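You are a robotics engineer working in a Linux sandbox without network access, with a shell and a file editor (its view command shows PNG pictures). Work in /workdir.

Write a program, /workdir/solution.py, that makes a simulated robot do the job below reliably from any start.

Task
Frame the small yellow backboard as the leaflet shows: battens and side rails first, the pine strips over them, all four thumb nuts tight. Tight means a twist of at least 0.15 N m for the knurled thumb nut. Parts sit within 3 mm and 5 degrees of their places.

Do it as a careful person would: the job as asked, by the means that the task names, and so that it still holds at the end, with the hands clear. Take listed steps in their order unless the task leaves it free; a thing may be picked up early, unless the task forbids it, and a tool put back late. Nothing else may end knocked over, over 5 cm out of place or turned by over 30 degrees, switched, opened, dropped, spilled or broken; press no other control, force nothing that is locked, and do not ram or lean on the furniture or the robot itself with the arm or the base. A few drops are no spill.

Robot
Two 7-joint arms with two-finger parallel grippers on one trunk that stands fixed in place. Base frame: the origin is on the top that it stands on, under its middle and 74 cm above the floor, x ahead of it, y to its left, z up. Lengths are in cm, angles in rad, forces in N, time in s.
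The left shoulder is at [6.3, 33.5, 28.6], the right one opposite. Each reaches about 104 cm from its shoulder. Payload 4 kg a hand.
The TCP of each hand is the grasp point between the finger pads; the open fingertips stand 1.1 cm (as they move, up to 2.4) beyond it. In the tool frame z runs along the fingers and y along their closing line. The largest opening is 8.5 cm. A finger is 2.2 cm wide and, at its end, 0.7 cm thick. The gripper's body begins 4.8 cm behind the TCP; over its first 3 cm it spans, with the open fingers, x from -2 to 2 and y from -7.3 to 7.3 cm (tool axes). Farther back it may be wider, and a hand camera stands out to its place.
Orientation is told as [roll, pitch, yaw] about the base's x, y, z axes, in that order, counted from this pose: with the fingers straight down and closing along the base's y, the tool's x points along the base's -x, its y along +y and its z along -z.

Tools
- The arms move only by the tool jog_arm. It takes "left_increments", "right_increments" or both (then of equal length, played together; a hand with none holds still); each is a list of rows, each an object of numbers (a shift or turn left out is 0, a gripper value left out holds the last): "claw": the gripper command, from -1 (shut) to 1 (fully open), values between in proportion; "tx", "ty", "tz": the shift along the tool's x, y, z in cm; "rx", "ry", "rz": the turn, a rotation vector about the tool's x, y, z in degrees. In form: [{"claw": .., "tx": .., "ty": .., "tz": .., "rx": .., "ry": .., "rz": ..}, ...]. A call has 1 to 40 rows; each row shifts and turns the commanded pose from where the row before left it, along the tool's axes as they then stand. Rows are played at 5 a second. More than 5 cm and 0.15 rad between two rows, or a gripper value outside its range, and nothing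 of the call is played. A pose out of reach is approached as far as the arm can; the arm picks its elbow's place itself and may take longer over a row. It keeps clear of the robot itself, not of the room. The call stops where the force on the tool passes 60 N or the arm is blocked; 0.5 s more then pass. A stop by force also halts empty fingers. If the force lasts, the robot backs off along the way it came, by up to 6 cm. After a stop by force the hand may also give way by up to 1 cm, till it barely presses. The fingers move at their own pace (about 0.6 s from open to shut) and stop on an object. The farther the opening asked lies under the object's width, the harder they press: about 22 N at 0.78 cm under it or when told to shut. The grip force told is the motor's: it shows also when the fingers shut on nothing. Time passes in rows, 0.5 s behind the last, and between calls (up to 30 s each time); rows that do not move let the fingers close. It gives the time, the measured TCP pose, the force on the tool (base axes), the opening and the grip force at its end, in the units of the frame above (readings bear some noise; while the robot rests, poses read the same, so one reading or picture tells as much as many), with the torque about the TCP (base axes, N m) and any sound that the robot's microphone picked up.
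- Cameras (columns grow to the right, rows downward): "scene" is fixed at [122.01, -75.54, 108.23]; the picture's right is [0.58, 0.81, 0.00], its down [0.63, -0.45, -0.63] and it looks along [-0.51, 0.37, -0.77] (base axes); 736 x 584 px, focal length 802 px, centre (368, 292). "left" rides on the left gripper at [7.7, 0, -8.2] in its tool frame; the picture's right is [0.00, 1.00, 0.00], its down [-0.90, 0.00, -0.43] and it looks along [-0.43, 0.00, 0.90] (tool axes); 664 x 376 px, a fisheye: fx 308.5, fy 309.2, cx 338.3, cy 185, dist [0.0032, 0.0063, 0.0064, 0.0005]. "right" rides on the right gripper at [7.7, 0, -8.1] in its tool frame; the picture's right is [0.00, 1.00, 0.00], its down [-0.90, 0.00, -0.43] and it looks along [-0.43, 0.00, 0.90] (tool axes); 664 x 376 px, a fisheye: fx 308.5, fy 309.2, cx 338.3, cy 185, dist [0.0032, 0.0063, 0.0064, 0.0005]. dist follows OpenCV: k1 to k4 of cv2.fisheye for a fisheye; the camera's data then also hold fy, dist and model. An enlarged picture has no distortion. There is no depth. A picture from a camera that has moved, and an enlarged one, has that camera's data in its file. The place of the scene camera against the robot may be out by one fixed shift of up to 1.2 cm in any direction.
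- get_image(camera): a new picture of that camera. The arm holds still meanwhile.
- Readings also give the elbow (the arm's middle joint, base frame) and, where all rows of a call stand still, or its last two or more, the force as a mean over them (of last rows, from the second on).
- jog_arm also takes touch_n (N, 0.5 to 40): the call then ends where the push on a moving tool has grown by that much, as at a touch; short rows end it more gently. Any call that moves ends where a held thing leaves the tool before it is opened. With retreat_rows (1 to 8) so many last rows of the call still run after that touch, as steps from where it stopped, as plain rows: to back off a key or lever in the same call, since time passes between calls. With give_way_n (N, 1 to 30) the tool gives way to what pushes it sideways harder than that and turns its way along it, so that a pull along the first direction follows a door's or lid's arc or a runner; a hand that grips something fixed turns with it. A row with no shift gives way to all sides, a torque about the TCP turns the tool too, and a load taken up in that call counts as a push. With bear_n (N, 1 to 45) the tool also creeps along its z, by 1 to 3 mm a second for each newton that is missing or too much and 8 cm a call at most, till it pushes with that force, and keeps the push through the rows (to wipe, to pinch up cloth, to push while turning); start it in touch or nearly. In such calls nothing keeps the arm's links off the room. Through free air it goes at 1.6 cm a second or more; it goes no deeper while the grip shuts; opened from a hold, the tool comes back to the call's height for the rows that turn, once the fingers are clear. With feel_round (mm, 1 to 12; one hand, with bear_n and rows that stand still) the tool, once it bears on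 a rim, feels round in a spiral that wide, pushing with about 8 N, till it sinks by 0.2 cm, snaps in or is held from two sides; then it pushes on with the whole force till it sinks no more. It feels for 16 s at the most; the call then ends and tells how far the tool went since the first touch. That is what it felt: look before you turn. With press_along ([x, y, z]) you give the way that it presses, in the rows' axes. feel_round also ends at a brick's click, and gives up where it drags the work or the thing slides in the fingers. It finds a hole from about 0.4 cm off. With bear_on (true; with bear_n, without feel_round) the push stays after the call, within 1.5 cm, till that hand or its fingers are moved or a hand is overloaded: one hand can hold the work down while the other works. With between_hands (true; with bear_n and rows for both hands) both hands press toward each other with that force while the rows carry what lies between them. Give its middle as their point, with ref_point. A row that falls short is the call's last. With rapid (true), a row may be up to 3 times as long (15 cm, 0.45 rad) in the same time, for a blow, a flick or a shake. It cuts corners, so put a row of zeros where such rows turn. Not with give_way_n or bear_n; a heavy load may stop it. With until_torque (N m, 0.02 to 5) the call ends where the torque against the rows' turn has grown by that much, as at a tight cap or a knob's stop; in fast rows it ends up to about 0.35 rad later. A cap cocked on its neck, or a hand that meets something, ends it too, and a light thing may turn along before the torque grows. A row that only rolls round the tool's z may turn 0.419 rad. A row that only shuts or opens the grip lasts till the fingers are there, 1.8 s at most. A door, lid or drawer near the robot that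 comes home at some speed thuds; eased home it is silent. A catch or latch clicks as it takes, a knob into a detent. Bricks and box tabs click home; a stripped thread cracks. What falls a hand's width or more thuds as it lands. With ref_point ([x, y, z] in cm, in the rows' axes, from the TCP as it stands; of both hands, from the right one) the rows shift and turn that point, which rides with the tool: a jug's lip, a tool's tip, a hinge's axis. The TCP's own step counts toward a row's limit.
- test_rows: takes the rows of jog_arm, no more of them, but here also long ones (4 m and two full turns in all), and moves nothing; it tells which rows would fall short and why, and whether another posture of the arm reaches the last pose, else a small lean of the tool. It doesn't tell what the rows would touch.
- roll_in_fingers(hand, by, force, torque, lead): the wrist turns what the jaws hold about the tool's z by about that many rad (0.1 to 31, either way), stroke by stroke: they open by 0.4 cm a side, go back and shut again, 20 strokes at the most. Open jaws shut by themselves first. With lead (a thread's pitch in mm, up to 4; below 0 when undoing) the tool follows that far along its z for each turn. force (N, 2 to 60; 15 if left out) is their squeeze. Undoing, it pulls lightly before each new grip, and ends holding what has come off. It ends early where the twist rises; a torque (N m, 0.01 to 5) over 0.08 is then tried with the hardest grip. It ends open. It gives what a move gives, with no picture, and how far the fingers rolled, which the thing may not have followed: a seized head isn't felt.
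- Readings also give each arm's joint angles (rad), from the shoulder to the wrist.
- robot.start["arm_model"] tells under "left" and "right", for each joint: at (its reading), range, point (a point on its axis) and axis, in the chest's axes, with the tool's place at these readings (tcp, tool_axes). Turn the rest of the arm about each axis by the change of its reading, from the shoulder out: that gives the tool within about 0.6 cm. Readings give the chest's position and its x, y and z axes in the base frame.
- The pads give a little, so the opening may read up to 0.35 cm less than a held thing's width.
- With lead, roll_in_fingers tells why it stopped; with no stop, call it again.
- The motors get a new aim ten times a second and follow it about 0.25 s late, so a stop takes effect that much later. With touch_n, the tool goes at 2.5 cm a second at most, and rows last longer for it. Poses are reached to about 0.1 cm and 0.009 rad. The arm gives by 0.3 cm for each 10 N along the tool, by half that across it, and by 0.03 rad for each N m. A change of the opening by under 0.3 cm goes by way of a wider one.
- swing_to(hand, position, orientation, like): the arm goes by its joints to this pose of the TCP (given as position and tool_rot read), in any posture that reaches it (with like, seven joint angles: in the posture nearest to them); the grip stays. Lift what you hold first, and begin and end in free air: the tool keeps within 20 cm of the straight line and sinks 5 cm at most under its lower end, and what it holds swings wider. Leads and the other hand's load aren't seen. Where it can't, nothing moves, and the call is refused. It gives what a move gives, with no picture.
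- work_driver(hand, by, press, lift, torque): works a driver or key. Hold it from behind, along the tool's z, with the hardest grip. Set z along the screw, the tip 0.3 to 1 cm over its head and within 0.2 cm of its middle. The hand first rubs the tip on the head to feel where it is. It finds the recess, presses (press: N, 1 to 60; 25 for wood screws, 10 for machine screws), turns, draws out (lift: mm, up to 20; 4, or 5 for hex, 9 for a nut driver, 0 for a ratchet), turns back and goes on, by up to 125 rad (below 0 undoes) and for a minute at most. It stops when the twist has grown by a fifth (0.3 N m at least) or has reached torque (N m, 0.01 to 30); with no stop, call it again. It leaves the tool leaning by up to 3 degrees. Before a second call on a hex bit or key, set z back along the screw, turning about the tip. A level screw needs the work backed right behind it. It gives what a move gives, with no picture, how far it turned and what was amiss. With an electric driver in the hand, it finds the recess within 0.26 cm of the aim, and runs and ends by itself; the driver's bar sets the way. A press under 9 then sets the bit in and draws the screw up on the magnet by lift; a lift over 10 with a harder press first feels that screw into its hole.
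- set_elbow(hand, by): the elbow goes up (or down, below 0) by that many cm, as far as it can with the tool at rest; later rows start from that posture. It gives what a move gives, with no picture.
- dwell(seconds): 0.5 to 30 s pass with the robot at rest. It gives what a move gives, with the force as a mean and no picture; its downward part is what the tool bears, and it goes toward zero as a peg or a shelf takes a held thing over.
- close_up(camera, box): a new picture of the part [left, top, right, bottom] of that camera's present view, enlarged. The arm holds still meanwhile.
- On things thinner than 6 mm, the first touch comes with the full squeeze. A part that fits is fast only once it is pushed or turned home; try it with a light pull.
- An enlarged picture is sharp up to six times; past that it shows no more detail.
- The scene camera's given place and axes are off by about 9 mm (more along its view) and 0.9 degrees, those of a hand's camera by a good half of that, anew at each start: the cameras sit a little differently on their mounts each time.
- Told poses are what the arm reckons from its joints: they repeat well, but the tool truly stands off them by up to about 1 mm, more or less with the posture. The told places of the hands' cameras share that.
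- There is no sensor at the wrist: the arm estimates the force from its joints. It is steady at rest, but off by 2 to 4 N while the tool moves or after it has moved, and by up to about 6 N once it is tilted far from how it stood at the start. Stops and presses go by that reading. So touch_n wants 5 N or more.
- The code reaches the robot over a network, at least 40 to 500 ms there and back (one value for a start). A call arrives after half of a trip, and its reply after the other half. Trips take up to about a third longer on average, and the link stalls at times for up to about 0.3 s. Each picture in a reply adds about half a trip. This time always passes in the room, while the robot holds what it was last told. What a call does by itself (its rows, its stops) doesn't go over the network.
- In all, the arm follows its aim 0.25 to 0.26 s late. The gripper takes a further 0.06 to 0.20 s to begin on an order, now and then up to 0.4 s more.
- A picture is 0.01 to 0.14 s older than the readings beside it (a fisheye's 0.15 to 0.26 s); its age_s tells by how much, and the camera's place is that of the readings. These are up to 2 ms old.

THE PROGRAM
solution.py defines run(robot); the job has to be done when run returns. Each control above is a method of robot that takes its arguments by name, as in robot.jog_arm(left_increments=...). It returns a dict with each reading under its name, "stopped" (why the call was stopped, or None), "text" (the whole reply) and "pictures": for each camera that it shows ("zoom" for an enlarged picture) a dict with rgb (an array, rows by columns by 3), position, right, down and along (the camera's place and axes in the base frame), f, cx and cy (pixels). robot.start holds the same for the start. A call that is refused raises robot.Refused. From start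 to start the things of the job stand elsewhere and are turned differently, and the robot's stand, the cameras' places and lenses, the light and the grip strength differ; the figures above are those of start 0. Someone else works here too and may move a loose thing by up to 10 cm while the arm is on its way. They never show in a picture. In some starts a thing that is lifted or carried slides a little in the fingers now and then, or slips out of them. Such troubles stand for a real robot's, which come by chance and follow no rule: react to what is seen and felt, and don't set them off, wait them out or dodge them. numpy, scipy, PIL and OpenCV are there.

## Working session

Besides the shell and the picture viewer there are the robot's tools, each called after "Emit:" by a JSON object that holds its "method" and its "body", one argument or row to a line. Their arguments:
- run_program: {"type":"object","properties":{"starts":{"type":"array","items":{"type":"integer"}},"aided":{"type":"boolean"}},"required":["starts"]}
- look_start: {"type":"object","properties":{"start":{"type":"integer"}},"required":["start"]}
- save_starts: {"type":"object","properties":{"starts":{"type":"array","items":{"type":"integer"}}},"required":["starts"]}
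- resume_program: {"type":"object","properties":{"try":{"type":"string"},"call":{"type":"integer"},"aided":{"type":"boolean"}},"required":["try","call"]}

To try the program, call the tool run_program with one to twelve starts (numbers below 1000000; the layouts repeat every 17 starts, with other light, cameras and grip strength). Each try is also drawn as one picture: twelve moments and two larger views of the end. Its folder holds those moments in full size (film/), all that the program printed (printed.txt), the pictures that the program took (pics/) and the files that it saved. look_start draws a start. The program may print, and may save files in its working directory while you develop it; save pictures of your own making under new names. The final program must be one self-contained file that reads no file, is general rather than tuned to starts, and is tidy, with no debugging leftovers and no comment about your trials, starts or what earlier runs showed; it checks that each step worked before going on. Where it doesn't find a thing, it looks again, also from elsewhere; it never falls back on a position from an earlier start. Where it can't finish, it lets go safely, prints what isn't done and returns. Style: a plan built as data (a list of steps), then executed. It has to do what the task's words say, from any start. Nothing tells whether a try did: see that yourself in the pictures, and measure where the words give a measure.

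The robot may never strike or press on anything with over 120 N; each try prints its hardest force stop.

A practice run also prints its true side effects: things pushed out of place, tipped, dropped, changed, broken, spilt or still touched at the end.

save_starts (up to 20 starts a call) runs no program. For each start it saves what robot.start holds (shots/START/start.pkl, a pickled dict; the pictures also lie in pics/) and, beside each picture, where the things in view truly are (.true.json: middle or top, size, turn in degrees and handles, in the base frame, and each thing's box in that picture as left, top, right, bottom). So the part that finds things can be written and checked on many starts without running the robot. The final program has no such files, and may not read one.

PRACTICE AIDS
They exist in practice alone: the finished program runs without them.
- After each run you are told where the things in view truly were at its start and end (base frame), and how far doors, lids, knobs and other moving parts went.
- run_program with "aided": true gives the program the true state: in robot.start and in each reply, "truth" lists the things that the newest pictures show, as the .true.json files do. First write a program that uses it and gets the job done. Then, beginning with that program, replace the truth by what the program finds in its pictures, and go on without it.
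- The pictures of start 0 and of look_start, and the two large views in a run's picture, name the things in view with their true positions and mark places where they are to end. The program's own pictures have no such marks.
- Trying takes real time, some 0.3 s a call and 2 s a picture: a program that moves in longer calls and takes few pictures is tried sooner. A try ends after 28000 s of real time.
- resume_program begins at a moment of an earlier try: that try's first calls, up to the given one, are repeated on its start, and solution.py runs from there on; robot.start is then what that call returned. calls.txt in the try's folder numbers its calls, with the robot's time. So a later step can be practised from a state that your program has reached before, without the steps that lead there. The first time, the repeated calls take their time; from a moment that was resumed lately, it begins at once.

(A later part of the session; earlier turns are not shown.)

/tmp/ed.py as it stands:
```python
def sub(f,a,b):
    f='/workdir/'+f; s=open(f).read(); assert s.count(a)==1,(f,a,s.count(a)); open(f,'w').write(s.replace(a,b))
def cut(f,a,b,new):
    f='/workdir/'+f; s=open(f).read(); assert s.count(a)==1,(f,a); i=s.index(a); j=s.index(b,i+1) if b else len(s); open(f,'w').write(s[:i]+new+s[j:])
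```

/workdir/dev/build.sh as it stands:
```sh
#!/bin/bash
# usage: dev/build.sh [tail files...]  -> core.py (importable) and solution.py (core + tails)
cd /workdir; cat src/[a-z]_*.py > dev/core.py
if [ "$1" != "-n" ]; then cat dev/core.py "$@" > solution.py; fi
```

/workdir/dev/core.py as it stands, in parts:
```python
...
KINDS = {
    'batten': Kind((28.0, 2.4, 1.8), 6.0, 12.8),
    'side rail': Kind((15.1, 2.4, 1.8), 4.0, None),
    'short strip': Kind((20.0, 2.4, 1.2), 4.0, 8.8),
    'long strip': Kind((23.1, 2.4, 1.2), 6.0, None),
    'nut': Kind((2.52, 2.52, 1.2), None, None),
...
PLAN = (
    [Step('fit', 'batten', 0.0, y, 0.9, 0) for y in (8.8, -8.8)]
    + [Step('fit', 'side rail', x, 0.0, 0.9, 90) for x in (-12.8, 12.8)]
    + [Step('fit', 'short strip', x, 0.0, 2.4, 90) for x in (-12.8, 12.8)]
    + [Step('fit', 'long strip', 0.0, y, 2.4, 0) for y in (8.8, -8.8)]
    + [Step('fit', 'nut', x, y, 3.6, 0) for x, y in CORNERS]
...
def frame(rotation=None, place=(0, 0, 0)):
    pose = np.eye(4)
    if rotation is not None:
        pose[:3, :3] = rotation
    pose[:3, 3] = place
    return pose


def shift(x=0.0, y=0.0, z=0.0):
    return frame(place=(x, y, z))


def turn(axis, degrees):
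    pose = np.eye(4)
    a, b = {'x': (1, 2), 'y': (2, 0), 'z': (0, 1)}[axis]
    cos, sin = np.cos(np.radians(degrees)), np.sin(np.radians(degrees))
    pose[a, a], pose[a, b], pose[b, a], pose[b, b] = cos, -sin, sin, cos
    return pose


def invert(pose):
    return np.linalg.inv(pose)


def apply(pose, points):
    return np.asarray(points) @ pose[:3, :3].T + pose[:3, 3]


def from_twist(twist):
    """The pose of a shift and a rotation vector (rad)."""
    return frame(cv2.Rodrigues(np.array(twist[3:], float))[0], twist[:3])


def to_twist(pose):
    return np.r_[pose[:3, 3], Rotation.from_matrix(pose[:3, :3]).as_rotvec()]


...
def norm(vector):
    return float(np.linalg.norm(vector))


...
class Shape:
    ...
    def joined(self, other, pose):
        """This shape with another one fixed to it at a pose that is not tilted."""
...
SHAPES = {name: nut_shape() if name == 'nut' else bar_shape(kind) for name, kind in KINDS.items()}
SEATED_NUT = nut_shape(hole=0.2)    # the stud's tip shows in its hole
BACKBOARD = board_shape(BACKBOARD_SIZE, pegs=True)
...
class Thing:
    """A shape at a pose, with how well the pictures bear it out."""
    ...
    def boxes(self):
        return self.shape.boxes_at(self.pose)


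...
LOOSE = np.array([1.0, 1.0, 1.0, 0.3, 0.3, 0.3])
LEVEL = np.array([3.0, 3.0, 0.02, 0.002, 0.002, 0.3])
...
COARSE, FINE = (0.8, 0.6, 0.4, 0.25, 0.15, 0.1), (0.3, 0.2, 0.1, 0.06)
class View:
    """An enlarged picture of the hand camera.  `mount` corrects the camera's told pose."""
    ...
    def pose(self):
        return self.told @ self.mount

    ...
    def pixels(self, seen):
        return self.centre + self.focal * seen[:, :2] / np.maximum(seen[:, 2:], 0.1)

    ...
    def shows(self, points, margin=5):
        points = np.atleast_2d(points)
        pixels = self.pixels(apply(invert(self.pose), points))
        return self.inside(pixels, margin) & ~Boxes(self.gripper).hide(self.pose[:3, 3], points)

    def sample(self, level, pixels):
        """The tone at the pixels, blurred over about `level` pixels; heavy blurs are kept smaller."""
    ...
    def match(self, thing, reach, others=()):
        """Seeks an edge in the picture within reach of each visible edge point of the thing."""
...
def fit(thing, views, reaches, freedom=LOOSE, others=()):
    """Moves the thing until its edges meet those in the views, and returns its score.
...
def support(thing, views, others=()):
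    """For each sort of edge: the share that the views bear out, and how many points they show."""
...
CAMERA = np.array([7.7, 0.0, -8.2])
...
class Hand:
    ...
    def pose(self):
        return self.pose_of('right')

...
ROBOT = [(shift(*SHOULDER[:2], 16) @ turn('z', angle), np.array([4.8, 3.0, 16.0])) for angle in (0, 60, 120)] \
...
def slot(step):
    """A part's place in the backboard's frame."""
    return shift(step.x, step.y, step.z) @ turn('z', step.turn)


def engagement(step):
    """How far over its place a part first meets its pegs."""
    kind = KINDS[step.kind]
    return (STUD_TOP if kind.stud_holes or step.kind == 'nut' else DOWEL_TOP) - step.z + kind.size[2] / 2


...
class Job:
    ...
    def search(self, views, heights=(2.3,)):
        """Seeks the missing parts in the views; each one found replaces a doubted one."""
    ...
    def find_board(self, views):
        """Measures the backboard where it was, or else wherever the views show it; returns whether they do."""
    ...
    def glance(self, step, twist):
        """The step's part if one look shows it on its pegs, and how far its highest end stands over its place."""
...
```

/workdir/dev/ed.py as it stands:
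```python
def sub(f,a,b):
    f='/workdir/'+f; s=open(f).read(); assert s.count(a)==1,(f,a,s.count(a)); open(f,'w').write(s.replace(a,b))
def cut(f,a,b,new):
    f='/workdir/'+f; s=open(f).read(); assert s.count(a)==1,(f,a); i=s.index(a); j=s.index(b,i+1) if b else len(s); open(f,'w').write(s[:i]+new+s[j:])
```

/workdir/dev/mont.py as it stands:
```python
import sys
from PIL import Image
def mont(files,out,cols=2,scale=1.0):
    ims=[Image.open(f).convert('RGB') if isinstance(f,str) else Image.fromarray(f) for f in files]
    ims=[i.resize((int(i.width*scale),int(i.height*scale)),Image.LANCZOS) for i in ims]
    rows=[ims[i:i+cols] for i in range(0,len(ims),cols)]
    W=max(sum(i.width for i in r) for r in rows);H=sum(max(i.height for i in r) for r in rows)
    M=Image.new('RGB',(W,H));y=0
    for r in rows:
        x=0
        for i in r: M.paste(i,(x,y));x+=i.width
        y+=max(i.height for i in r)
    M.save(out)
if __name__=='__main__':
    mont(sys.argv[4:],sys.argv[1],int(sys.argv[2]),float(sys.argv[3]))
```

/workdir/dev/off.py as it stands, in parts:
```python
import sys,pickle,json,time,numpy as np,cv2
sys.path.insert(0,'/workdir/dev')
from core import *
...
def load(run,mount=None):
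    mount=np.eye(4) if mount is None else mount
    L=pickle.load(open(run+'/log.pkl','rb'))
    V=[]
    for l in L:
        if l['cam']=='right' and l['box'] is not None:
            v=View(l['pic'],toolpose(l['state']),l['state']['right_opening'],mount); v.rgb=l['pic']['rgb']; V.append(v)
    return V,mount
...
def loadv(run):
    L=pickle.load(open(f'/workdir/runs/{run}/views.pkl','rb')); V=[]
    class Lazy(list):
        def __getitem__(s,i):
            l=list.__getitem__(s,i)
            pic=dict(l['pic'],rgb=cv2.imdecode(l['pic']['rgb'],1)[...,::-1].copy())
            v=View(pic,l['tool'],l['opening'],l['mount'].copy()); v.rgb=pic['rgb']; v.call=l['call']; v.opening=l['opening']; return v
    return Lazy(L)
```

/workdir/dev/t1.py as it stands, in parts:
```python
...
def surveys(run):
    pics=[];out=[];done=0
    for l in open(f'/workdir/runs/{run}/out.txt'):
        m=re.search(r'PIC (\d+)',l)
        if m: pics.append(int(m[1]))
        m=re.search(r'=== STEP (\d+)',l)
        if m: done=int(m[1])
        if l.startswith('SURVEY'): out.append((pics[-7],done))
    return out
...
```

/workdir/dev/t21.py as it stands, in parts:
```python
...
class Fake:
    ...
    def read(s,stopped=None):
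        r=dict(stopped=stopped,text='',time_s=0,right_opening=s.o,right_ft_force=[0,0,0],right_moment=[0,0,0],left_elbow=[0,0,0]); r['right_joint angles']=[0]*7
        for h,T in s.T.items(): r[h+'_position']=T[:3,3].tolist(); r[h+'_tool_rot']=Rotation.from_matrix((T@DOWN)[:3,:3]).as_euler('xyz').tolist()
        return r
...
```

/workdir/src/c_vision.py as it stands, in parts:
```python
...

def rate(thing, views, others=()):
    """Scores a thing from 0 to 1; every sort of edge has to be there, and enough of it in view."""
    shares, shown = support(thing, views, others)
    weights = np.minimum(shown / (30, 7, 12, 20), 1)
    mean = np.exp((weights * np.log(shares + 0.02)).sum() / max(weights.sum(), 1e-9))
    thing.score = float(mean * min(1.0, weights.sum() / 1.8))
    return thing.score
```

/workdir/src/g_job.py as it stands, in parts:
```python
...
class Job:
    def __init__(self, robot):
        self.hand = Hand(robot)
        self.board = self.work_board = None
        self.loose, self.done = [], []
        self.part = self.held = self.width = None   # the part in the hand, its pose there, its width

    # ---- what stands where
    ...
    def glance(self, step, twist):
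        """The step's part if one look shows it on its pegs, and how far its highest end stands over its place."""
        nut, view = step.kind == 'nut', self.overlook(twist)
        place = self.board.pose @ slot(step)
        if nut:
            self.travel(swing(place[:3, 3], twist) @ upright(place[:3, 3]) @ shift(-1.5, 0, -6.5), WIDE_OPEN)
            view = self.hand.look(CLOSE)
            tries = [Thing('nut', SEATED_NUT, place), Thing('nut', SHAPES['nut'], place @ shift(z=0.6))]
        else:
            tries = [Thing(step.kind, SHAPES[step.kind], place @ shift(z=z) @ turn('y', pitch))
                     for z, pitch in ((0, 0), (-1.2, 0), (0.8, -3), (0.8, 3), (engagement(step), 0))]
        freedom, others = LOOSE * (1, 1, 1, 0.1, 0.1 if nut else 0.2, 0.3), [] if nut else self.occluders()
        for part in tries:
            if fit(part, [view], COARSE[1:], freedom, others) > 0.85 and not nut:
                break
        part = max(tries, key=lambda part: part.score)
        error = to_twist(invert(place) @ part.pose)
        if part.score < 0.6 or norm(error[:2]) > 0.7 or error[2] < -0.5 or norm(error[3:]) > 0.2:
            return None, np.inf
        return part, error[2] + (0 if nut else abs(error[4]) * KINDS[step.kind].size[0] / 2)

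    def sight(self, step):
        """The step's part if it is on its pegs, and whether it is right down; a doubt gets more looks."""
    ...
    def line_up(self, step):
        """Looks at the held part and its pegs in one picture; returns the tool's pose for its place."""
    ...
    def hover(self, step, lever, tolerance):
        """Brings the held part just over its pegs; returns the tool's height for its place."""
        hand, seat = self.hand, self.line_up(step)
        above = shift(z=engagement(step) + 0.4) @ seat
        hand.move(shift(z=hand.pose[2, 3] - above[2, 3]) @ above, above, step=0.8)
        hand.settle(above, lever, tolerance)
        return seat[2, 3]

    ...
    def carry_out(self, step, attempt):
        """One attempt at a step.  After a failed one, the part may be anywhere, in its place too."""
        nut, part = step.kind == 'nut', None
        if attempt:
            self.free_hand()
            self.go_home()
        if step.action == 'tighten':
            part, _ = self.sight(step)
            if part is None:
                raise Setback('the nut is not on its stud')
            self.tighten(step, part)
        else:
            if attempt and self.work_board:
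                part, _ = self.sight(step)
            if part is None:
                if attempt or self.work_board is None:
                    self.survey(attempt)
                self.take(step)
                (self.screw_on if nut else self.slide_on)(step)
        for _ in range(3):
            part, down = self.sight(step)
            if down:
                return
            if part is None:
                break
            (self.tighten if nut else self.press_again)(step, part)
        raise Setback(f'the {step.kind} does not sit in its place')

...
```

```bash
cd /workdir; cat > dev/t26.py <<'E'
# dataset of overlooks: present / absent cases for the bar check -> /tmp/cases.pkl
import sys,re,glob,os
sys.path.insert(0,'/workdir/dev')
from off import *
cases=[]
for f in sorted(glob.glob('/workdir/runs/*/views.pkl')):
    run=f.split('/')[-2]
    if int(run[:3])<17: continue
    L=pickle.load(open(f,'rb')); step=pic=board=None; att=0
    for l in open(f.replace('views.pkl','out.txt')):
        m=re.match(r'=== STEP (\d+) .* attempt (\d+)',l)
        if m: step,att=int(m[1]),int(m[2])
        m=re.search(r'PIC (\d+)',l)
        if m: pic=int(m[1])
        m=re.match(r' overlook backboard\[(.*?)\] h(\S+)',l)
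        if m: board=shift(*map(float,m[1].split(',')))@turn('z',float(m[2])); bpic=pic
        if l.startswith(' SIGHT') and step is not None and board is not None and pic<len(L):
            d=dict(run=run,step=step,att=att,board=board,line=l.strip(),pic=pic)
            if step<8: cases.append(dict(d,view=L[bpic],pic=bpic))
            else: cases.append(dict(d,view=L[pic],wide=L[bpic]))
pickle.dump(cases,open('/tmp/cases.pkl','wb'))
import collections
print(len(cases),collections.Counter((c['step'],'none' in c['line']) for c in cases))
E
python3 dev/t26.py; ls -la /tmp/cases.pkl; nproc; free -g
```

```text
1115 Counter({(9, False): 85, (6, False): 70, (10, False): 66, (0, False): 62, (1, False): 62, (2, False): 62, (3, False): 62, (4, False): 62, (5, False): 62, (7, False): 62, (8, False): 62, (11, False): 61, (6, True): 55, (0, True): 34, (10, True): 32, (14, False): 24, (5, True): 22, (12, False): 22, (11, True): 19, (3, True): 19, (12, True): 19, (2, True): 19, (15, False): 15, (13, False): 14, (7, True): 13, (1, True): 9, (8, True): 6, (9, True): 6, (14, True): 5, (4, True): 3, (15, True): 1})
-rw-r--r-- 1 agent agent 173501611 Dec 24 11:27 /tmp/cases.pkl
2
               total        used        free      shared  buff/cache   available
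Mem:               3           0           2           0           1           3
Swap:              0           0           0
```

```bash
cd /workdir; cat > dev/t27.py <<'E'
import sys
sys.path.insert(0,'/workdir/dev')
from off import *
def view_of(l):
    pic=dict(l['pic'],rgb=cv2.imdecode(l['pic']['rgb'],1)[...,::-1].copy())
    return View(pic,l['tool'],l['opening'],l['mount'].copy())
def shape_upto(k):
    sh=BACKBOARD
    for st in PLAN[:k]: sh=sh.joined(SHAPES[st.kind],slot(st))
    return sh
SH=[shape_upto(k) for k in range(13)]
def old_glance(view,board,step):
    place=board.pose@slot(step)
    tries=[Thing(step.kind,SHAPES[step.kind],place@shift(z=z)@turn('y',pitch)) for z,pitch in ((0,0),(-1.2,0),(0.8,-3),(0.8,3),(engagement(step),0))]
    freedom,others=LOOSE*(1,1,1,.1,.2,.3),board.boxes()+ROBOT
    for part in tries:
        if fit(part,[view],COARSE[1:],freedom,others)>.85: break
    part=max(tries,key=lambda p:p.score); e=to_twist(invert(place)@part.pose)
    ok=not(part.score<.6 or norm(e[:2])>.7 or e[2]<-.5 or norm(e[3:])>.2)
    return part,ok,e[2]+abs(e[4])*KINDS[step.kind].size[0]/2,tries
def tone_at(view,pts):
    pts=pts[view.shows(pts)]
    px=view.pixels(apply(invert(view.pose),pts))
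    return np.median(view.sample(2,px[None])[0],axis=0) if len(pts) else np.full(3,np.nan)
if __name__=='__main__':
    half=int(sys.argv[1]); C=[c for c in pickle.load(open('/tmp/cases.pkl','rb')) if c['step']<8][half::2]; out=[]
    for c in C:
        v=view_of(c['view']); k=c['step']; seen='none' not in c['line']
        tests=[(k,k,seen)]
        if seen: tests+=[(j,k+1,False) for j in range(k+1,min(8,(k+1)//2*2+2))]
        for j,n,present in tests:
            b=Thing('backboard',SH[n],c['board']); fit(b,[v],COARSE,LEVEL*(1,1,3,1,1,1),ROBOT)
            st=PLAN[j]; part,ok,gap,tries=old_glance(v,b,st)
            h=KINDS[st.kind].size[2]/2
            top=tone_at(v,apply(b.pose@slot(st),SHAPES[st.kind].core+(0,0,h)))
            face=tone_at(v,apply(b.pose,[(x,y,0) for x in np.linspace(-9,9,7) for y in np.linspace(-5,5,5)]))
            out.append(dict(run=c['run'],pic=c['pic'],j=j,n=n,present=present,own=j==k,ok=ok,gap=gap,score=part.score,top=top,face=face,board=b.pose,part=part.pose,sup=support(part,[v],b.boxes()+ROBOT)))
    pickle.dump(out,open(f'/tmp/res{half}.pkl','wb'))
E
(python3 dev/t27.py 0 & python3 dev/t27.py 1; wait); cat > /tmp/a.py <<'E'
import pickle,numpy as np
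np.set_printoptions(precision=2,suppress=True,linewidth=200)
R=pickle.load(open('/tmp/res0.pkl','rb'))+pickle.load(open('/tmp/res1.pkl','rb'))
for kind in range(4):
  for pr in (True,False):
    S=[r for r in R if r['j']//2==kind and r['present']==pr]
    sc=np.array([r['score'] for r in S]); d=np.array([r['top']-r['face'] for r in S]); t=np.array([r['top'] for r in S])
    q=lambda x:np.nanpercentile(x,[0,2,50,98,100])
    print(kind,pr,len(S),'ok',sum(r['ok'] for r in S),'down',sum(r['ok'] and r['gap']<.75 for r in S),'score',q(sc))
    print('     dR',q(d[:,0]),'dB',q(d[:,2]),'d(R-B)',q(d[:,0]-d[:,2]),'R-B',q(t[:,0]-t[:,2]))
E
python3 /tmp/a.py
```

```text
0 True 124 ok 124 down 124 score [0.82 0.84 0.89 0.92 0.92]
     dR [-0.15 -0.1   0.    0.08  0.09] dB [-0.34 -0.24 -0.03  0.11  0.13] d(R-B) [-0.1  -0.08  0.04  0.2   0.26] R-B [0.77 0.8  1.01 1.23 1.26]
0 False 105 ok 0 down 0 score [0.42 0.44 0.63 0.86 0.92]
     dR [-0.19 -0.18 -0.06  0.13  0.19] dB [-0.42 -0.39 -0.12  0.57  0.63] d(R-B) [-0.51 -0.4   0.06  0.36  0.39] R-B [0.47 0.51 1.02 1.15 1.17]
1 True 124 ok 124 down 124 score [0.75 0.8  0.86 0.91 0.92]
     dR [-0.66 -0.64 -0.57 -0.48 -0.39] dB [-0.34 -0.27 -0.13  0.1   0.15] d(R-B) [-0.7  -0.62 -0.45 -0.31 -0.23] R-B [0.21 0.26 0.4  0.51 0.53]
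1 False 224 ok 0 down 0 score [0.37 0.41 0.61 0.74 0.78]
     dR [-0.35 -0.3  -0.12  0.    0.02] dB [-0.55 -0.44  0.14  0.36  0.41] d(R-B) [-0.64 -0.59 -0.27  0.33  0.37] R-B [0.34 0.39 0.73 1.15 1.25]
2 True 124 ok 124 down 124 score [0.81 0.82 0.9  0.94 0.95]
     dR [-0.05 -0.01  0.02  0.07  0.08] dB [0.31 0.4  0.51 0.69 0.71] d(R-B) [-0.71 -0.66 -0.5  -0.36 -0.3 ] R-B [0.19 0.2  0.34 0.44 0.46]
2 False 211 ok 0 down 0 score [0.72 0.76 0.82 0.87 0.88]
     dR [-0.71 -0.7  -0.5  -0.42 -0.39] dB [-0.3  -0.24 -0.1   0.11  0.17] d(R-B) [-0.7  -0.65 -0.42 -0.25 -0.16] R-B [0.2  0.25 0.43 0.55 0.57]
3 True 132 ok 132 down 129 score [0.84 0.85 0.92 0.98 0.99]
     dR [-0.14 -0.1   0.02  0.11  0.11] dB [0.36 0.38 0.6  0.72 0.79] d(R-B) [-0.75 -0.69 -0.58 -0.46 -0.36] R-B [0.22 0.23 0.39 0.49 0.51]
3 False 262 ok 28 down 28 score [0.54 0.65 0.84 0.99 0.99]
     dR [-0.19 -0.13  0.01  0.19  0.2 ] dB [-0.51 -0.39 -0.19  0.62  0.63] d(R-B) [-0.52 -0.51  0.13  0.41  0.48] R-B [0.4  0.41 0.98 1.26 1.39]
```

```bash
cd /workdir; cat > /tmp/a.py <<'E'
import pickle,numpy as np
np.set_printoptions(precision=2,suppress=True,linewidth=200)
R=pickle.load(open('/tmp/res0.pkl','rb'))+pickle.load(open('/tmp/res1.pkl','rb'))
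for r in R:
    if r['j']>=6 and not r['present'] and (r['ok'] or (r['top']-r['face'])[2]>.25):
        print(r['run'],r['pic'],r['j'],r['own'],'ok',r['ok'],'gap %.2f s%.2f'%(r['gap'],r['score']),'d',r['top']-r['face'],'top',r['top'],r['sup'][0])
print()
for r in R:
    if r['present'] and r['gap']>.6: print(r['run'],r['pic'],r['j'],'gap %.2f s%.2f'%(r['gap'],r['score']))
E
python3 /tmp/a.py
```

```text
019_start238 36 7 False ok True gap 0.18 s0.74 d [0.05 0.07 0.05] top [5.56 5.28 4.69] [0.8  0.75 0.61 0.  ]
019_start239 36 7 False ok True gap 0.16 s0.65 d [-0.04 -0.03  0.12] top [5.45 5.1  4.58] [0.66 0.69 0.54 0.  ]
020_start268 42 7 False ok True gap 0.16 s0.84 d [ 0.04  0.02 -0.15] top [5.51 5.17 4.39] [0.88 0.96 0.65 0.  ]
021_start264 19 7 False ok False gap -0.92 s0.87 d [0.1  0.14 0.41] top [5.5  5.21 4.88] [0.83 0.83 0.9  0.  ]
021_start264 21 7 False ok False gap -0.73 s0.82 d [0.1  0.13 0.41] top [5.4  5.11 4.79] [0.82 0.75 0.84 0.  ]
021_start264 22 6 True ok True gap 0.20 s0.99 d [0.11 0.24 0.61] top [5.46 5.26 5.03] [0.97 0.99 0.94 0.  ]
021_start264 26 6 True ok True gap 0.24 s0.99 d [0.09 0.22 0.61] top [5.45 5.25 5.05] [0.97 0.98 0.95 0.  ]
021_start264 26 6 True ok True gap 0.24 s0.99 d [0.09 0.22 0.61] top [5.45 5.25 5.05] [0.97 0.98 0.95 0.  ]
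021_start264 30 6 True ok True gap 0.20 s0.99 d [0.11 0.23 0.62] top [5.46 5.26 5.05] [0.98 0.99 0.95 0.  ]
021_start264 34 6 True ok True gap 0.21 s0.99 d [0.12 0.25 0.63] top [5.48 5.29 5.07] [0.97 0.99 0.94 0.  ]
021_start264 34 6 True ok True gap 0.21 s0.99 d [0.12 0.25 0.63] top [5.48 5.29 5.07] [0.97 0.99 0.94 0.  ]
022_start274 30 6 False ok True gap 0.08 s0.64 d [ 0.01 -0.01 -0.34] top [5.65 5.3  4.41] [0.71 0.73 0.45 0.  ]
024_start1006 159 7 True ok False gap -1.02 s0.87 d [0.1  0.13 0.3 ] top [5.55 5.29 4.89] [0.88 0.75 0.94 0.  ]
027_start311 54 7 True ok False gap -1.06 s0.83 d [0.09 0.13 0.39] top [5.42 5.17 4.81] [0.82 0.75 0.88 0.  ]
031_start336 48 6 True ok False gap -0.96 s0.92 d [0.19 0.23 0.46] top [5.62 5.32 4.93] [0.93 0.94 0.84 0.  ]
031_start336 71 6 True ok False gap -0.96 s0.91 d [0.19 0.23 0.46] top [5.55 5.25 4.88] [0.93 0.92 0.83 0.  ]
031_start336 95 6 True ok False gap -0.96 s0.92 d [0.18 0.22 0.45] top [5.54 5.24 4.87] [0.93 0.93 0.84 0.  ]
031_start336 118 6 True ok False gap -0.95 s0.92 d [0.19 0.22 0.45] top [5.6  5.3  4.92] [0.93 0.92 0.84 0.  ]
031_start337 34 7 False ok True gap 0.26 s0.61 d [-0.02  0.    0.19] top [5.61 5.39 4.97] [0.58 0.69 0.51 0.  ]
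032_start336 2 6 True ok False gap -0.94 s0.92 d [0.19 0.23 0.46] top [5.57 5.27 4.88] [0.93 0.94 0.83 0.  ]
019_start242 30 7 False ok True gap -0.06 s0.79 d [-0.   -0.01 -0.07] top [5.4  5.07 4.36] [0.87 0.82 0.63 0.  ]
019_start246 32 6 False ok True gap -0.07 s0.71 d [ 0.01 -0.01 -0.35] top [5.53 5.21 4.31] [0.73 0.75 0.6  0.  ]
019_start246 32 7 False ok True gap 0.10 s0.74 d [-0.01 -0.02 -0.16] top [5.5  5.2  4.51] [0.72 0.93 0.56 0.  ]
019_start246 39 7 True ok True gap 0.09 s0.75 d [ 0.01  0.   -0.16] top [5.53 5.23 4.53] [0.73 0.96 0.55 0.  ]
020_start269 40 7 False ok True gap 0.23 s0.74 d [-0.07 -0.08 -0.22] top [5.48 5.12 4.47] [0.74 0.95 0.51 0.  ]
021_start264 2 6 True ok False gap -0.94 s0.95 d [0.18 0.21 0.39] top [5.48 5.18 4.77] [0.94 0.97 0.88 0.  ]
021_start264 18 7 False ok False gap -0.89 s0.86 d [0.09 0.12 0.39] top [5.51 5.22 4.88] [0.82 0.81 0.91 0.  ]
021_start264 22 6 True ok True gap 0.20 s0.99 d [0.11 0.24 0.61] top [5.46 5.26 5.03] [0.97 0.99 0.94 0.  ]
021_start264 22 6 True ok True gap 0.20 s0.99 d [0.11 0.24 0.61] top [5.46 5.26 5.03] [0.97 0.99 0.94 0.  ]
021_start264 26 6 True ok True gap 0.24 s0.99 d [0.09 0.22 0.61] top [5.45 5.25 5.05] [0.97 0.98 0.95 0.  ]
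021_start264 30 6 True ok True gap 0.20 s0.99 d [0.11 0.23 0.62] top [5.46 5.26 5.05] [0.98 0.99 0.95 0.  ]
021_start264 30 6 True ok True gap 0.20 s0.99 d [0.11 0.23 0.62] top [5.46 5.26 5.05] [0.98 0.99 0.95 0.  ]
021_start264 34 6 True ok True gap 0.21 s0.99 d [0.12 0.25 0.63] top [5.48 5.29 5.07] [0.97 0.99 0.94 0.  ]
022_start278 36 7 False ok True gap 0.06 s0.68 d [0.04 0.04 0.15] top [5.63 5.3  4.6 ] [0.64 0.72 0.62 0.  ]
024_start1006 170 7 True ok False gap -1.11 s0.87 d [0.1  0.14 0.29] top [5.49 5.25 4.83] [0.9  0.76 0.93 0.  ]
024_start1014 36 7 False ok True gap 0.06 s0.71 d [0.   0.02 0.26] top [5.33 5.09 4.65] [0.8  0.73 0.57 0.  ]
024_start301 41 7 False ok False gap -0.98 s0.83 d [0.01 0.02 0.29] top [5.63 5.37 4.94] [0.91 0.81 0.73 0.  ]
027_start307 34 7 False ok True gap 0.21 s0.68 d [-0.04 -0.03  0.  ] top [5.29 5.05 4.51] [0.71 0.74 0.56 0.  ]
027_start309 59 7 False ok True gap 0.11 s0.65 d [-0.01  0.    0.1 ] top [5.37 5.07 4.5 ] [0.74 0.62 0.54 0.  ]
027_start312 30 6 False ok True gap -0.25 s0.71 d [ 0.02  0.   -0.24] top [5.31 5.   4.21] [0.79 0.75 0.57 0.  ]
031_start330 30 6 False ok True gap -0.24 s0.74 d [ 0.01 -0.   -0.28] top [5.62 5.33 4.39] [0.74 0.79 0.63 0.  ]
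031_start334 54 7 True ok False gap 0.68 s0.54 d [0.08 0.13 0.46] top [5.64 5.37 5.06] [0.43 0.75 0.45 0.  ]
031_start336 36 6 True ok False gap -0.93 s0.92 d [0.19 0.22 0.46] top [5.58 5.28 4.9 ] [0.93 0.95 0.84 0.  ]
031_start336 59 6 True ok False gap -0.96 s0.92 d [0.2  0.23 0.46] top [5.61 5.3  4.92] [0.93 0.94 0.84 0.  ]
031_start336 83 6 True ok False gap -0.98 s0.90 d [0.19 0.23 0.45] top [5.53 5.23 4.86] [0.88 0.93 0.84 0.  ]
031_start336 106 6 True ok False gap -0.94 s0.91 d [0.18 0.22 0.46] top [5.6  5.3  4.93] [0.93 0.93 0.82 0.  ]
031_start336 130 6 True ok False gap -0.93 s0.92 d [0.19 0.23 0.45] top [5.52 5.23 4.85] [0.93 0.95 0.84 0.  ]

019_start251 44 7 gap 0.61 s0.92
020_start266 42 7 gap 0.77 s0.91
020_start271 98 6 gap 0.71 s0.89
021_start264 17 6 gap 0.64 s0.95
022_start283 55 7 gap 0.66 s0.91
031_start330 34 6 gap 0.77 s0.86
031_start331 34 6 gap 0.60 s0.93
019_start253 39 6 gap 0.69 s0.89
020_start264 95 6 gap 0.78 s0.95
020_start269 70 7 gap 0.60 s0.95
021_start264 20 6 gap 0.64 s0.95
```

```bash
cd /workdir; cat > dev/t28.py <<'E'
import sys
sys.path.insert(0,'/workdir/dev')
from t27 import *
np.set_printoptions(precision=2,suppress=True,linewidth=200)
C={(c['run'],c['pic']):c for c in pickle.load(open('/tmp/cases.pkl','rb')) if c['step']<8}
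R=pickle.load(open('/tmp/res0.pkl','rb'))+pickle.load(open('/tmp/res1.pkl','rb'))
R=[r for r in R if r['ok'] and r['run']!='021_start264']
for r in R:
    v=view_of(C[r['run'],r['pic']]['view']); b=Thing('backboard',SH[r['n']],r['board']); st=PLAN[r['j']]
    p=Thing(st.kind,SHAPES[st.kind],r['part'])
    a,n=support(b,[v],ROBOT); a2,n2=support(b,[v],ROBOT+p.boxes())
    r['hf'],r['hn']=a*n-a2*n2,n-n2
pickle.dump(R,open('/tmp/res2.pkl','wb'))
q=lambda x:np.nanpercentile(x,[0,2,10,50,90,98,100])
for kind in range(4):
  for pr in (True,False):
    S=[r for r in R if r['j']//2==kind and r['present']==pr]
    if not S: continue
    print(kind,pr,len(S))
    print('  hole',q([r['sup'][0][2] for r in S]),'side',q([r['sup'][0][0] for r in S]))
    print('  hidden all',q([r['hf'].sum()/max(r['hn'].sum(),1) for r in S]),'n',q([r['hn'].sum() for r in S]))
    for s in (0,2,3): print('   sort',s,q([r['hf'][s]/max(r['hn'][s],1) for r in S]),'n',q([r['hn'][s] for r in S]))
E
python3 dev/t28.py
```

```text
0 True 124
  hole [0.74 0.81 0.83 0.87 0.89 0.91 0.91] side [0.84 0.85 0.87 0.9  0.94 0.96 0.96]
  hidden all [0.13 0.15 0.17 0.2  0.23 0.25 0.27] n [73. 73. 75. 77. 79. 79. 79.]
   sort 0 [0.04 0.05 0.07 0.09 0.13 0.15 0.18] n [37.   37.46 39.   40.   40.   40.   40.  ]
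   sort 2 [0. 0. 0. 0. 0. 0. 0.] n [0. 0. 0. 0. 0. 0. 0.]
   sort 3 [0.13 0.26 0.28 0.35 0.41 0.44 0.45] n [26. 26. 28. 30. 32. 32. 32.]
1 True 124
  hole [0.53 0.59 0.64 0.73 0.8  0.84 0.87] side [0.86 0.89 0.92 0.95 0.96 0.97 0.97]
  hidden all [0.11 0.13 0.15 0.19 0.23 0.26 0.28] n [42. 42. 43. 45. 47. 48. 48.]
   sort 0 [0.   0.   0.   0.02 0.3  0.37 0.4 ] n [3. 3. 3. 3. 5. 6. 6.]
   sort 2 [0. 0. 0. 0. 0. 0. 0.] n [0. 0. 0. 0. 0. 0. 0.]
   sort 3 [0.14 0.18 0.25 0.34 0.4  0.45 0.48] n [14. 14. 14. 16. 16. 16. 18.]
2 True 124
  hole [0.82 0.87 0.9  0.93 0.94 0.95 0.95] side [0.89 0.9  0.92 0.94 0.96 0.96 0.97]
  hidden all [0.09 0.1  0.12 0.18 0.24 0.27 0.28] n [122.   123.92 128.3  141.   152.   157.54 161.  ]
   sort 0 [0.05 0.05 0.08 0.14 0.22 0.26 0.31] n [33.   33.   33.   36.   41.   44.54 47.  ]
   sort 2 [0.02 0.03 0.04 0.07 0.11 0.18 0.23] n [47. 47. 47. 47. 48. 48. 48.]
   sort 3 [0.34 0.36 0.42 0.61 0.72 0.75 0.77] n [12.  14.  14.  22.5 32.  32.  32. ]
3 True 125
  hole [0.79 0.83 0.88 0.95 0.98 0.98 0.99] side [0.76 0.8  0.89 0.94 0.96 0.97 0.97]
  hidden all [0.14 0.19 0.22 0.3  0.39 0.42 0.48] n [ 72.   73.   78.4  96.  113.  129.  133. ]
   sort 0 [0.02 0.03 0.06 0.18 0.34 0.42 0.46] n [37.  38.  38.  43.  68.8 76.  78. ]
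   sort 2 [0.04 0.06 0.08 0.13 0.19 0.23 0.33] n [23. 23. 24. 24. 24. 24. 24.]
   sort 3 [0.55 0.6  0.64 0.77 0.83 0.85 0.86] n [ 8.  8.  8. 24. 24. 24. 24.]
3 False 16
  hole [0.45 0.47 0.51 0.56 0.63 0.65 0.65] side [0.58 0.59 0.65 0.73 0.83 0.88 0.88]
  hidden all [0.76 0.76 0.78 0.86 0.89 0.89 0.89] n [ 65.   65.3  67.5  88.  105.5 114.6 117. ]
   sort 0 [0.81 0.82 0.86 0.92 0.96 0.96 0.96] n [30.  30.9 36.5 50.5 60.5 65.9 68. ]
   sort 2 [0.67 0.67 0.69 0.81 0.84 0.84 0.84] n [23.  23.3 24.  24.  26.  26.  26. ]
   sort 3 [0.52 0.52 0.54 0.69 0.84 0.85 0.86] n [ 2.   2.   3.   6.  19.5 20.  20. ]
```

```bash
cd /workdir; cat > dev/t29.py <<'E'
import sys
sys.path.insert(0,'/workdir/dev')
from t27 import *
np.set_printoptions(precision=2,suppress=True,linewidth=200)
C=[c for c in pickle.load(open('/tmp/cases.pkl','rb')) if c['step']>=8 and int(c['run'][:3])>=20]
rows=[]
for c in C:
    v=view_of(c['view']); st=PLAN[c['step']]; k=8+(c['step']-8)%4
    b=Thing('backboard',SH[8],c['board']); place=b.pose@slot(st)
    tries=[Thing('nut',SEATED_NUT,place),Thing('nut',SHAPES['nut'],place@shift(z=.6))]
    for p in tries: fit(p,[v],COARSE[1:],LOOSE*(1,1,1,.1,.1,.3),[])
    p=max(tries,key=lambda p:p.score); e=to_twist(invert(place)@p.pose)
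    ok=not(p.score<.6 or norm(e[:2])>.7 or e[2]<-.5 or norm(e[3:])>.2)
    a,n=support(b,[v]); a2,n2=support(b,[v],p.boxes())
    rows.append((c['run'],c['pic'],c['step'],c['att'],'none' not in c['line'],ok,p.score,e[2],(a@n-a2@n2)/max(n.sum()-n2.sum(),1),n.sum()-n2.sum()))
q=lambda x:np.nanpercentile(x,[0,2,10,50,90,98,100])
for pr in (True,False):
    S=[r for r in rows if r[4]==pr]; print(pr,len(S),'ok',sum(r[5] for r in S),'score',q([r[6] for r in S]),'hid',q([r[8] for r in S]),'n',q([r[9] for r in S]))
for r in rows:
    if not r[4] and r[6]>.45: print(r[:6],np.array(r[6:]))
E
python3 dev/t29.py
```

```text
True 302 ok 302 score [0.75 0.81 0.84 0.88 0.92 0.93 0.94] hid [0.03 0.08 0.12 0.19 0.29 0.35 0.54] n [19.   22.04 28.   33.   42.   47.   50.  ]
False 75 ok 27 score [0.22 0.24 0.28 0.46 0.89 0.9  0.91] hid [0.   0.08 0.18 0.57 0.74 0.84 0.9 ] n [ 0.   15.   21.   28.   33.   39.04 44.  ]
('020_start262', 75, 12, 0, False, True) [ 0.86  0.13  0.28 33.  ]
('020_start262', 78, 12, 1, False, True) [ 0.83  0.29  0.23 29.  ]
('020_start262', 80, 12, 2, False, True) [ 0.87  0.13  0.22 28.  ]
('020_start262', 82, 12, 3, False, True) [ 0.87  0.12  0.25 28.  ]
('020_start262', 85, 12, 4, False, True) [ 0.9  -0.03  0.21 28.  ]
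('020_start262', 87, 12, 5, False, True) [ 0.86  0.13  0.33 28.  ]
('020_start266', 74, 15, 0, False, True) [ 0.88  0.01  0.19 35.  ]
('020_start268', 77, 12, 0, False, True) [ 0.81  0.29  0.3  31.  ]
('020_start268', 79, 12, 1, False, True) [ 0.82  0.25  0.19 27.  ]
('020_start268', 81, 12, 2, False, True) [ 0.86  0.15  0.28 27.  ]
('020_start268', 88, 12, 4, False, True) [ 0.82  0.23  0.29 27.  ]
('020_start268', 90, 12, 5, False, True) [ 0.81  0.28  0.27 30.  ]
('020_start268', 92, 12, 6, False, True) [ 0.86  0.15  0.34 27.  ]
('020_start268', 94, 12, 7, False, True) [ 0.82  0.24  0.33 27.  ]
('020_start268', 96, 12, 8, False, True) [ 0.78  0.3   0.31 27.  ]
('020_start268', 98, 12, 9, False, True) [ 0.82  0.22  0.29 27.  ]
('020_start271', 112, 8, 0, False, True) [ 0.91  0.12  0.33 28.  ]
('020_start271', 114, 8, 1, False, True) [ 0.91  0.02  0.24 29.  ]
('020_start271', 141, 8, 3, False, True) [ 0.9   0.11  0.3  28.  ]
('020_start271', 190, 12, 0, False, True) [ 0.89  0.13  0.21 29.  ]
('020_start271', 192, 12, 1, False, True) [ 0.9   0.06  0.27 32.  ]
('020_start271', 195, 12, 2, False, True) [ 0.9   0.05  0.27 38.  ]
('020_start271', 197, 12, 3, False, True) [ 0.88  0.06  0.28 33.  ]
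('020_start271', 204, 14, 0, False, True) [ 0.86  0.13  0.07 29.  ]
('020_start271', 207, 14, 1, False, True) [ 0.88  0.12  0.15 28.  ]
('020_start271', 211, 14, 2, False, True) [ 0.89  0.07  0.16 28.  ]
('020_start271', 215, 14, 3, False, True) [ 0.88  0.1   0.1  29.  ]
('022_start279', 61, 9, 1, False, False) [ 0.5  -0.11  0.53 23.  ]
('022_start279', 63, 9, 1, False, False) [ 0.51  0.2   0.55 30.  ]
('022_start284', 56, 10, 1, False, False) [ 0.5   0.15  0.52 32.  ]
('022_start284', 58, 10, 1, False, False) [ 0.54  0.61  0.63 29.  ]
('024_start300', 83, 10, 1, False, False) [ 0.48  0.81  0.77 27.  ]
('024_start301', 65, 10, 1, False, False) [ 0.48 -0.25  0.74 22.  ]
('024_start301', 67, 10, 1, False, False) [ 0.45 -0.3   0.8  22.  ]
('024_start301', 80, 10, 2, False, False) [ 0.51  0.06  0.62 33.  ]
('024_start301', 82, 10, 2, False, False) [ 0.48 -0.25  0.9  22.  ]
('024_start308', 61, 11, 1, False, False) [ 0.47  0.16  0.47 33.  ]
('024_start308', 63, 11, 1, False, False) [ 0.48  0.31  0.48 40.  ]
('031_start334', 81, 10, 1, False, False) [ 0.46  0.75  0.73 29.  ]
('031_start337', 73, 10, 2, False, False) [ 0.45  0.89  0.78 28.  ]
```

```bash
cd /workdir; grep -h "SIGHT [a-z]" runs/0[23]*/out.txt | grep -v none | sed -E 's/ SIGHT ([a-z ]+)\[.* s([0-9.]+) gap([-0-9.]+).*/\2 \1 \3/' | sort -n | head -12
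cat > dev/e.py <<'E'
from ed import *
sub('src/c_vision.py','''def rate(thing, views, others=()):''','''def seen_through(cover, thing, views):
    """The share of the thing's edges behind the cover that the views bear out all the same."""
    (shares, shown), (free_shares, free) = support(thing, views), support(thing, views, cover.boxes())
    return (shares @ shown - free_shares @ free) / max(shown.sum() - free.sum(), 1)


def rate(thing, views, others=()):''')
sub('src/g_job.py','''        """The step's part if one look shows it on its pegs, and how far its highest end stands over its place."""
''','''        """The step's part if one look shows it on its pegs, and how far its highest end stands over its place.

        What lies under a part can pass for it, so the part also has to hide the edges that are there.
        """
''')
sub('src/g_job.py','''        if part.score < 0.6 or norm(error[:2]) > 0.7 or error[2] < -0.5 or norm(error[3:]) > 0.2:
            return None, np.inf
''','''        is_near = norm(error[:2]) < 0.7 and error[2] > -0.5 and norm(error[3:]) < 0.2
        if not is_near or part.score < 0.65 or seen_through(part, self.board, [view]) > 0.62:
            return None, np.inf
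''')
sub('src/g_job.py','''        self.loose, self.done = [], []
''','''        self.loose, self.done = [], []
        self.reached = None                         # the last step whose pegs a part has been brought to
''')
sub('src/g_job.py','''        hand, seat = self.hand, self.line_up(step)
''','''        hand, seat = self.hand, self.line_up(step)
        self.reached = step
''')
sub('src/g_job.py','''            if attempt and self.work_board:
                part, _ = self.sight(step)
''','''            if self.reached is step:
                part, _ = self.sight(step)
''')
sub('src/g_job.py','''        """One attempt at a step.  After a failed one, the part may be anywhere, in its place too."""''',
'''        """One attempt at a step.  After a failed one that got as far as the pegs, the part may be on them."""''')
E
cd dev && python3 e.py && cd .. && dev/build.sh && diff dev/final_v3.py solution.py
```

```text
0.60 nut 0.33
0.60 nut 0.50
0.61 nut 0.12
0.61 nut 0.15
0.61 nut 0.21
0.61 nut 0.22
0.61 nut 0.35
0.61 nut 0.35
0.61 nut 0.36
0.61 nut 0.45
0.62 nut 0.10
0.62 nut 0.19
443a444,449
> def seen_through(cover, thing, views):
>     """The share of the thing's edges behind the cover that the views bear out all the same."""
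>     (shares, shown), (free_shares, free) = support(thing, views), support(thing, views, cover.boxes())
>     return (shares @ shown - free_shares @ free) / max(shown.sum() - free.sum(), 1)
> 
> 
1315a1322
>         self.reached = None                         # the last step whose pegs a part has been brought to
1479c1486,1489
<         """The step's part if one look shows it on its pegs, and how far its highest end stands over its place."""
---
>         """The step's part if one look shows it on its pegs, and how far its highest end stands over its place.
> 
>         What lies under a part can pass for it, so the part also has to hide the edges that are there.
>         """
1495c1505,1506
<         if part.score < 0.6 or norm(error[:2]) > 0.7 or error[2] < -0.5 or norm(error[3:]) > 0.2:
---
>         is_near = norm(error[:2]) < 0.7 and error[2] > -0.5 and norm(error[3:]) < 0.2
>         if not is_near or part.score < 0.65 or seen_through(part, self.board, [view]) > 0.62:
1833a1845
>         self.reached = step
1938c1950
<         """One attempt at a step.  After a failed one, the part may be anywhere, in its place too."""
---
>         """One attempt at a step.  After a failed one that got as far as the pegs, the part may be on them."""
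1949c1961
<             if attempt and self.work_board:
---
>             if self.reached is step:
```

```bash
cd /workdir; grep -H "SIGHT [a-z]" runs/02[1-9]*/out.txt runs/03*/out.txt | grep -v none | sed -E 's/runs\/([^\/]+)\/out.txt: SIGHT ([a-z ]+)\[.* s([0-9.]+) gap([-0-9.]+).*/\3 \2 \4 \1/' | sort -n | head -8; echo; grep -H "SIGHT [bsl]" runs/01[1-9]*/out.txt runs/0[23]*/out.txt | grep -v none | sed -E 's/runs\/([^\/]+)\/out.txt: SIGHT ([a-z ]+)\[.* s([0-9.]+) gap([-0-9.]+).*/\4 \3 \2 \1/' | sort -rn | head -12
cat > dev/t30.py <<'E'
# the new glance on the logged overlooks of a clean run
import sys
sys.path.insert(0,'/workdir/dev')
from t27 import *
def clean_view(run,n,mount):
    d=json.load(open(f'/workdir/runs/{run}/pics/{n:03d}_zoom.json')); d['rgb']=cv2.imread(f'/workdir/runs/{run}/pics/{n:03d}_zoom.png')[...,::-1].copy()
    cam=frame(np.column_stack([d[k] for k in('right','down','along')]),d['position'])
    rel=frame(np.column_stack([(0,1,0),(-.902,0,-.432),(-.432,0,.902)]),CAMERA)
    return View(d,cam@invert(rel),8.5,mount)
class H:
    pass
def job_on(view,n,pose):
    j=Job.__new__(Job); j.loose=[]; j.board=Thing('backboard',SH[n],pose,1); j.find_board([view]); j.overlook=lambda t:view
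    return j
if __name__=='__main__':
    mount=from_twist([0.15,0.859,0.083,0.006,0.002,-0.004])
    for n in (222,251,254,257):
        v=clean_view('034_start1040',n,mount)
        for k in (6,7):
            j=job_on(v,k,shift(51.8,-12.85,1.8)); p,ok,gap,_=old_glance(v,j.board,PLAN[k])
            r=j.glance(PLAN[k],0)
            print(n,k,'old',ok,'%.2f s%.2f'%(gap,p.score),'through %.2f'%seen_through(p,j.board,[v]),'new',r[0] is not None,'%.2f'%r[1])
E
python3 dev/t30.py
```

```text
0.77 short strip -0.11 021_start264
0.80 side rail 0.51 027_start319
0.81 short strip -0.02 031_start336
0.81 short strip -0.08 021_start264
0.81 side rail 0.06 031_start336
0.81 side rail 0.11 031_start330
0.81 side rail 0.12 031_start331
0.82 nut 0.42 027_start316

0.75 0.92 long strip 020_start266
0.70 0.91 long strip 022_start283
0.68 0.88 long strip 020_start271
0.64 0.94 long strip 022_start275
0.63 0.94 long strip 031_start330
0.63 0.93 long strip 019_start251
0.63 0.90 long strip 019_start253
0.62 0.94 long strip 031_start331
0.60 0.95 long strip 020_start269
0.60 0.90 long strip 024_start305
0.59 0.96 long strip 021_start264
0.59 0.92 long strip 027_start321
222 6 old True 0.09 s0.91 through 0.26 new True 0.09
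222 7 old False 0.33 s0.65 through 0.85 new False inf
251 6 old True 0.40 s0.95 through 0.22 new True 0.40
251 7 old False -0.73 s0.85 through 0.65 new False inf
254 6 old True 0.15 s0.92 through 0.22 new True 0.15
254 7 old False -0.93 s0.87 through 0.43 new False inf
257 6 old True 0.18 s0.93 through 0.20 new True 0.18
257 7 old False -0.93 s0.86 through 0.24 new False inf
```

```bash
cd /workdir; grep -m1 SURVEY /tmp/out.txt; cat > /tmp/b.py <<'E'
import sys
sys.path.insert(0,'/workdir/dev')
from t30 import *
rng=np.random.default_rng(0)
m0=np.array([0.15,0.859,0.083,0.006,0.002,-0.004])
cnt={}
for t in range(25):
    mount=from_twist(m0+rng.normal(size=6)*(.02,.02,.02,.0005,.0005,.0005)); pose=shift(51.86+rng.normal()*.05,-12.89+rng.normal()*.05,1.8)@turn('z',-.6)
    for n in (251,254,257):
        v=clean_view('034_start1040',n,mount)
        j=job_on(v,7,pose); pose=j.board.pose; p,ok,gap,_=old_glance(v,j.board,PLAN[7]); r=j.glance(PLAN[7],0)
        c=cnt.setdefault(n,[0,0,[]]); c[0]+=ok; c[1]+=r[0] is not None
        if ok: c[2].append((round(p.score,2),round(float(seen_through(p,j.board,[v])),2)))
print(cnt)
E
python3 /tmp/b.py
```

```text
SURVEY mount[0.15,0.859,0.083,0.006,0.002,-0.004] backboard[51.94,-12.51,1.76] h0.1 T0 s0.87 work board[51.88,-17.02,0.88] h0.1 T0 s0.73
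{251: [0, 0, []], 254: [4, 0, [(0.73, 0.82), (0.69, 0.81), (0.74, 0.81), (0.72, 0.81)]], 257: [14, 0, [(0.72, 0.82), (0.68, 0.83), (0.72, 0.8), (0.77, 0.83), (0.68, 0.83), (0.77, 0.83), (0.67, 0.83), (0.76, 0.83), (0.77, 0.83), (0.74, 0.82), (0.74, 0.81), (0.67, 0.83), (0.77, 0.83), (0.77, 0.83)]]}
```

```bash
cd /workdir; awk 'length>120' solution.py | wc -l; python3 -m pyflakes solution.py 2>&1 | head; python3 -c "import ast;ast.parse(open('solution.py').read())"; cp solution.py dev/final_v4.py; df -h /workdir | tail -1; rm -f /tmp/cases.pkl
```

```text
0
python3.13: No module named pyflakes
/dev/vda        252G  8.6G   73G  11% /
```

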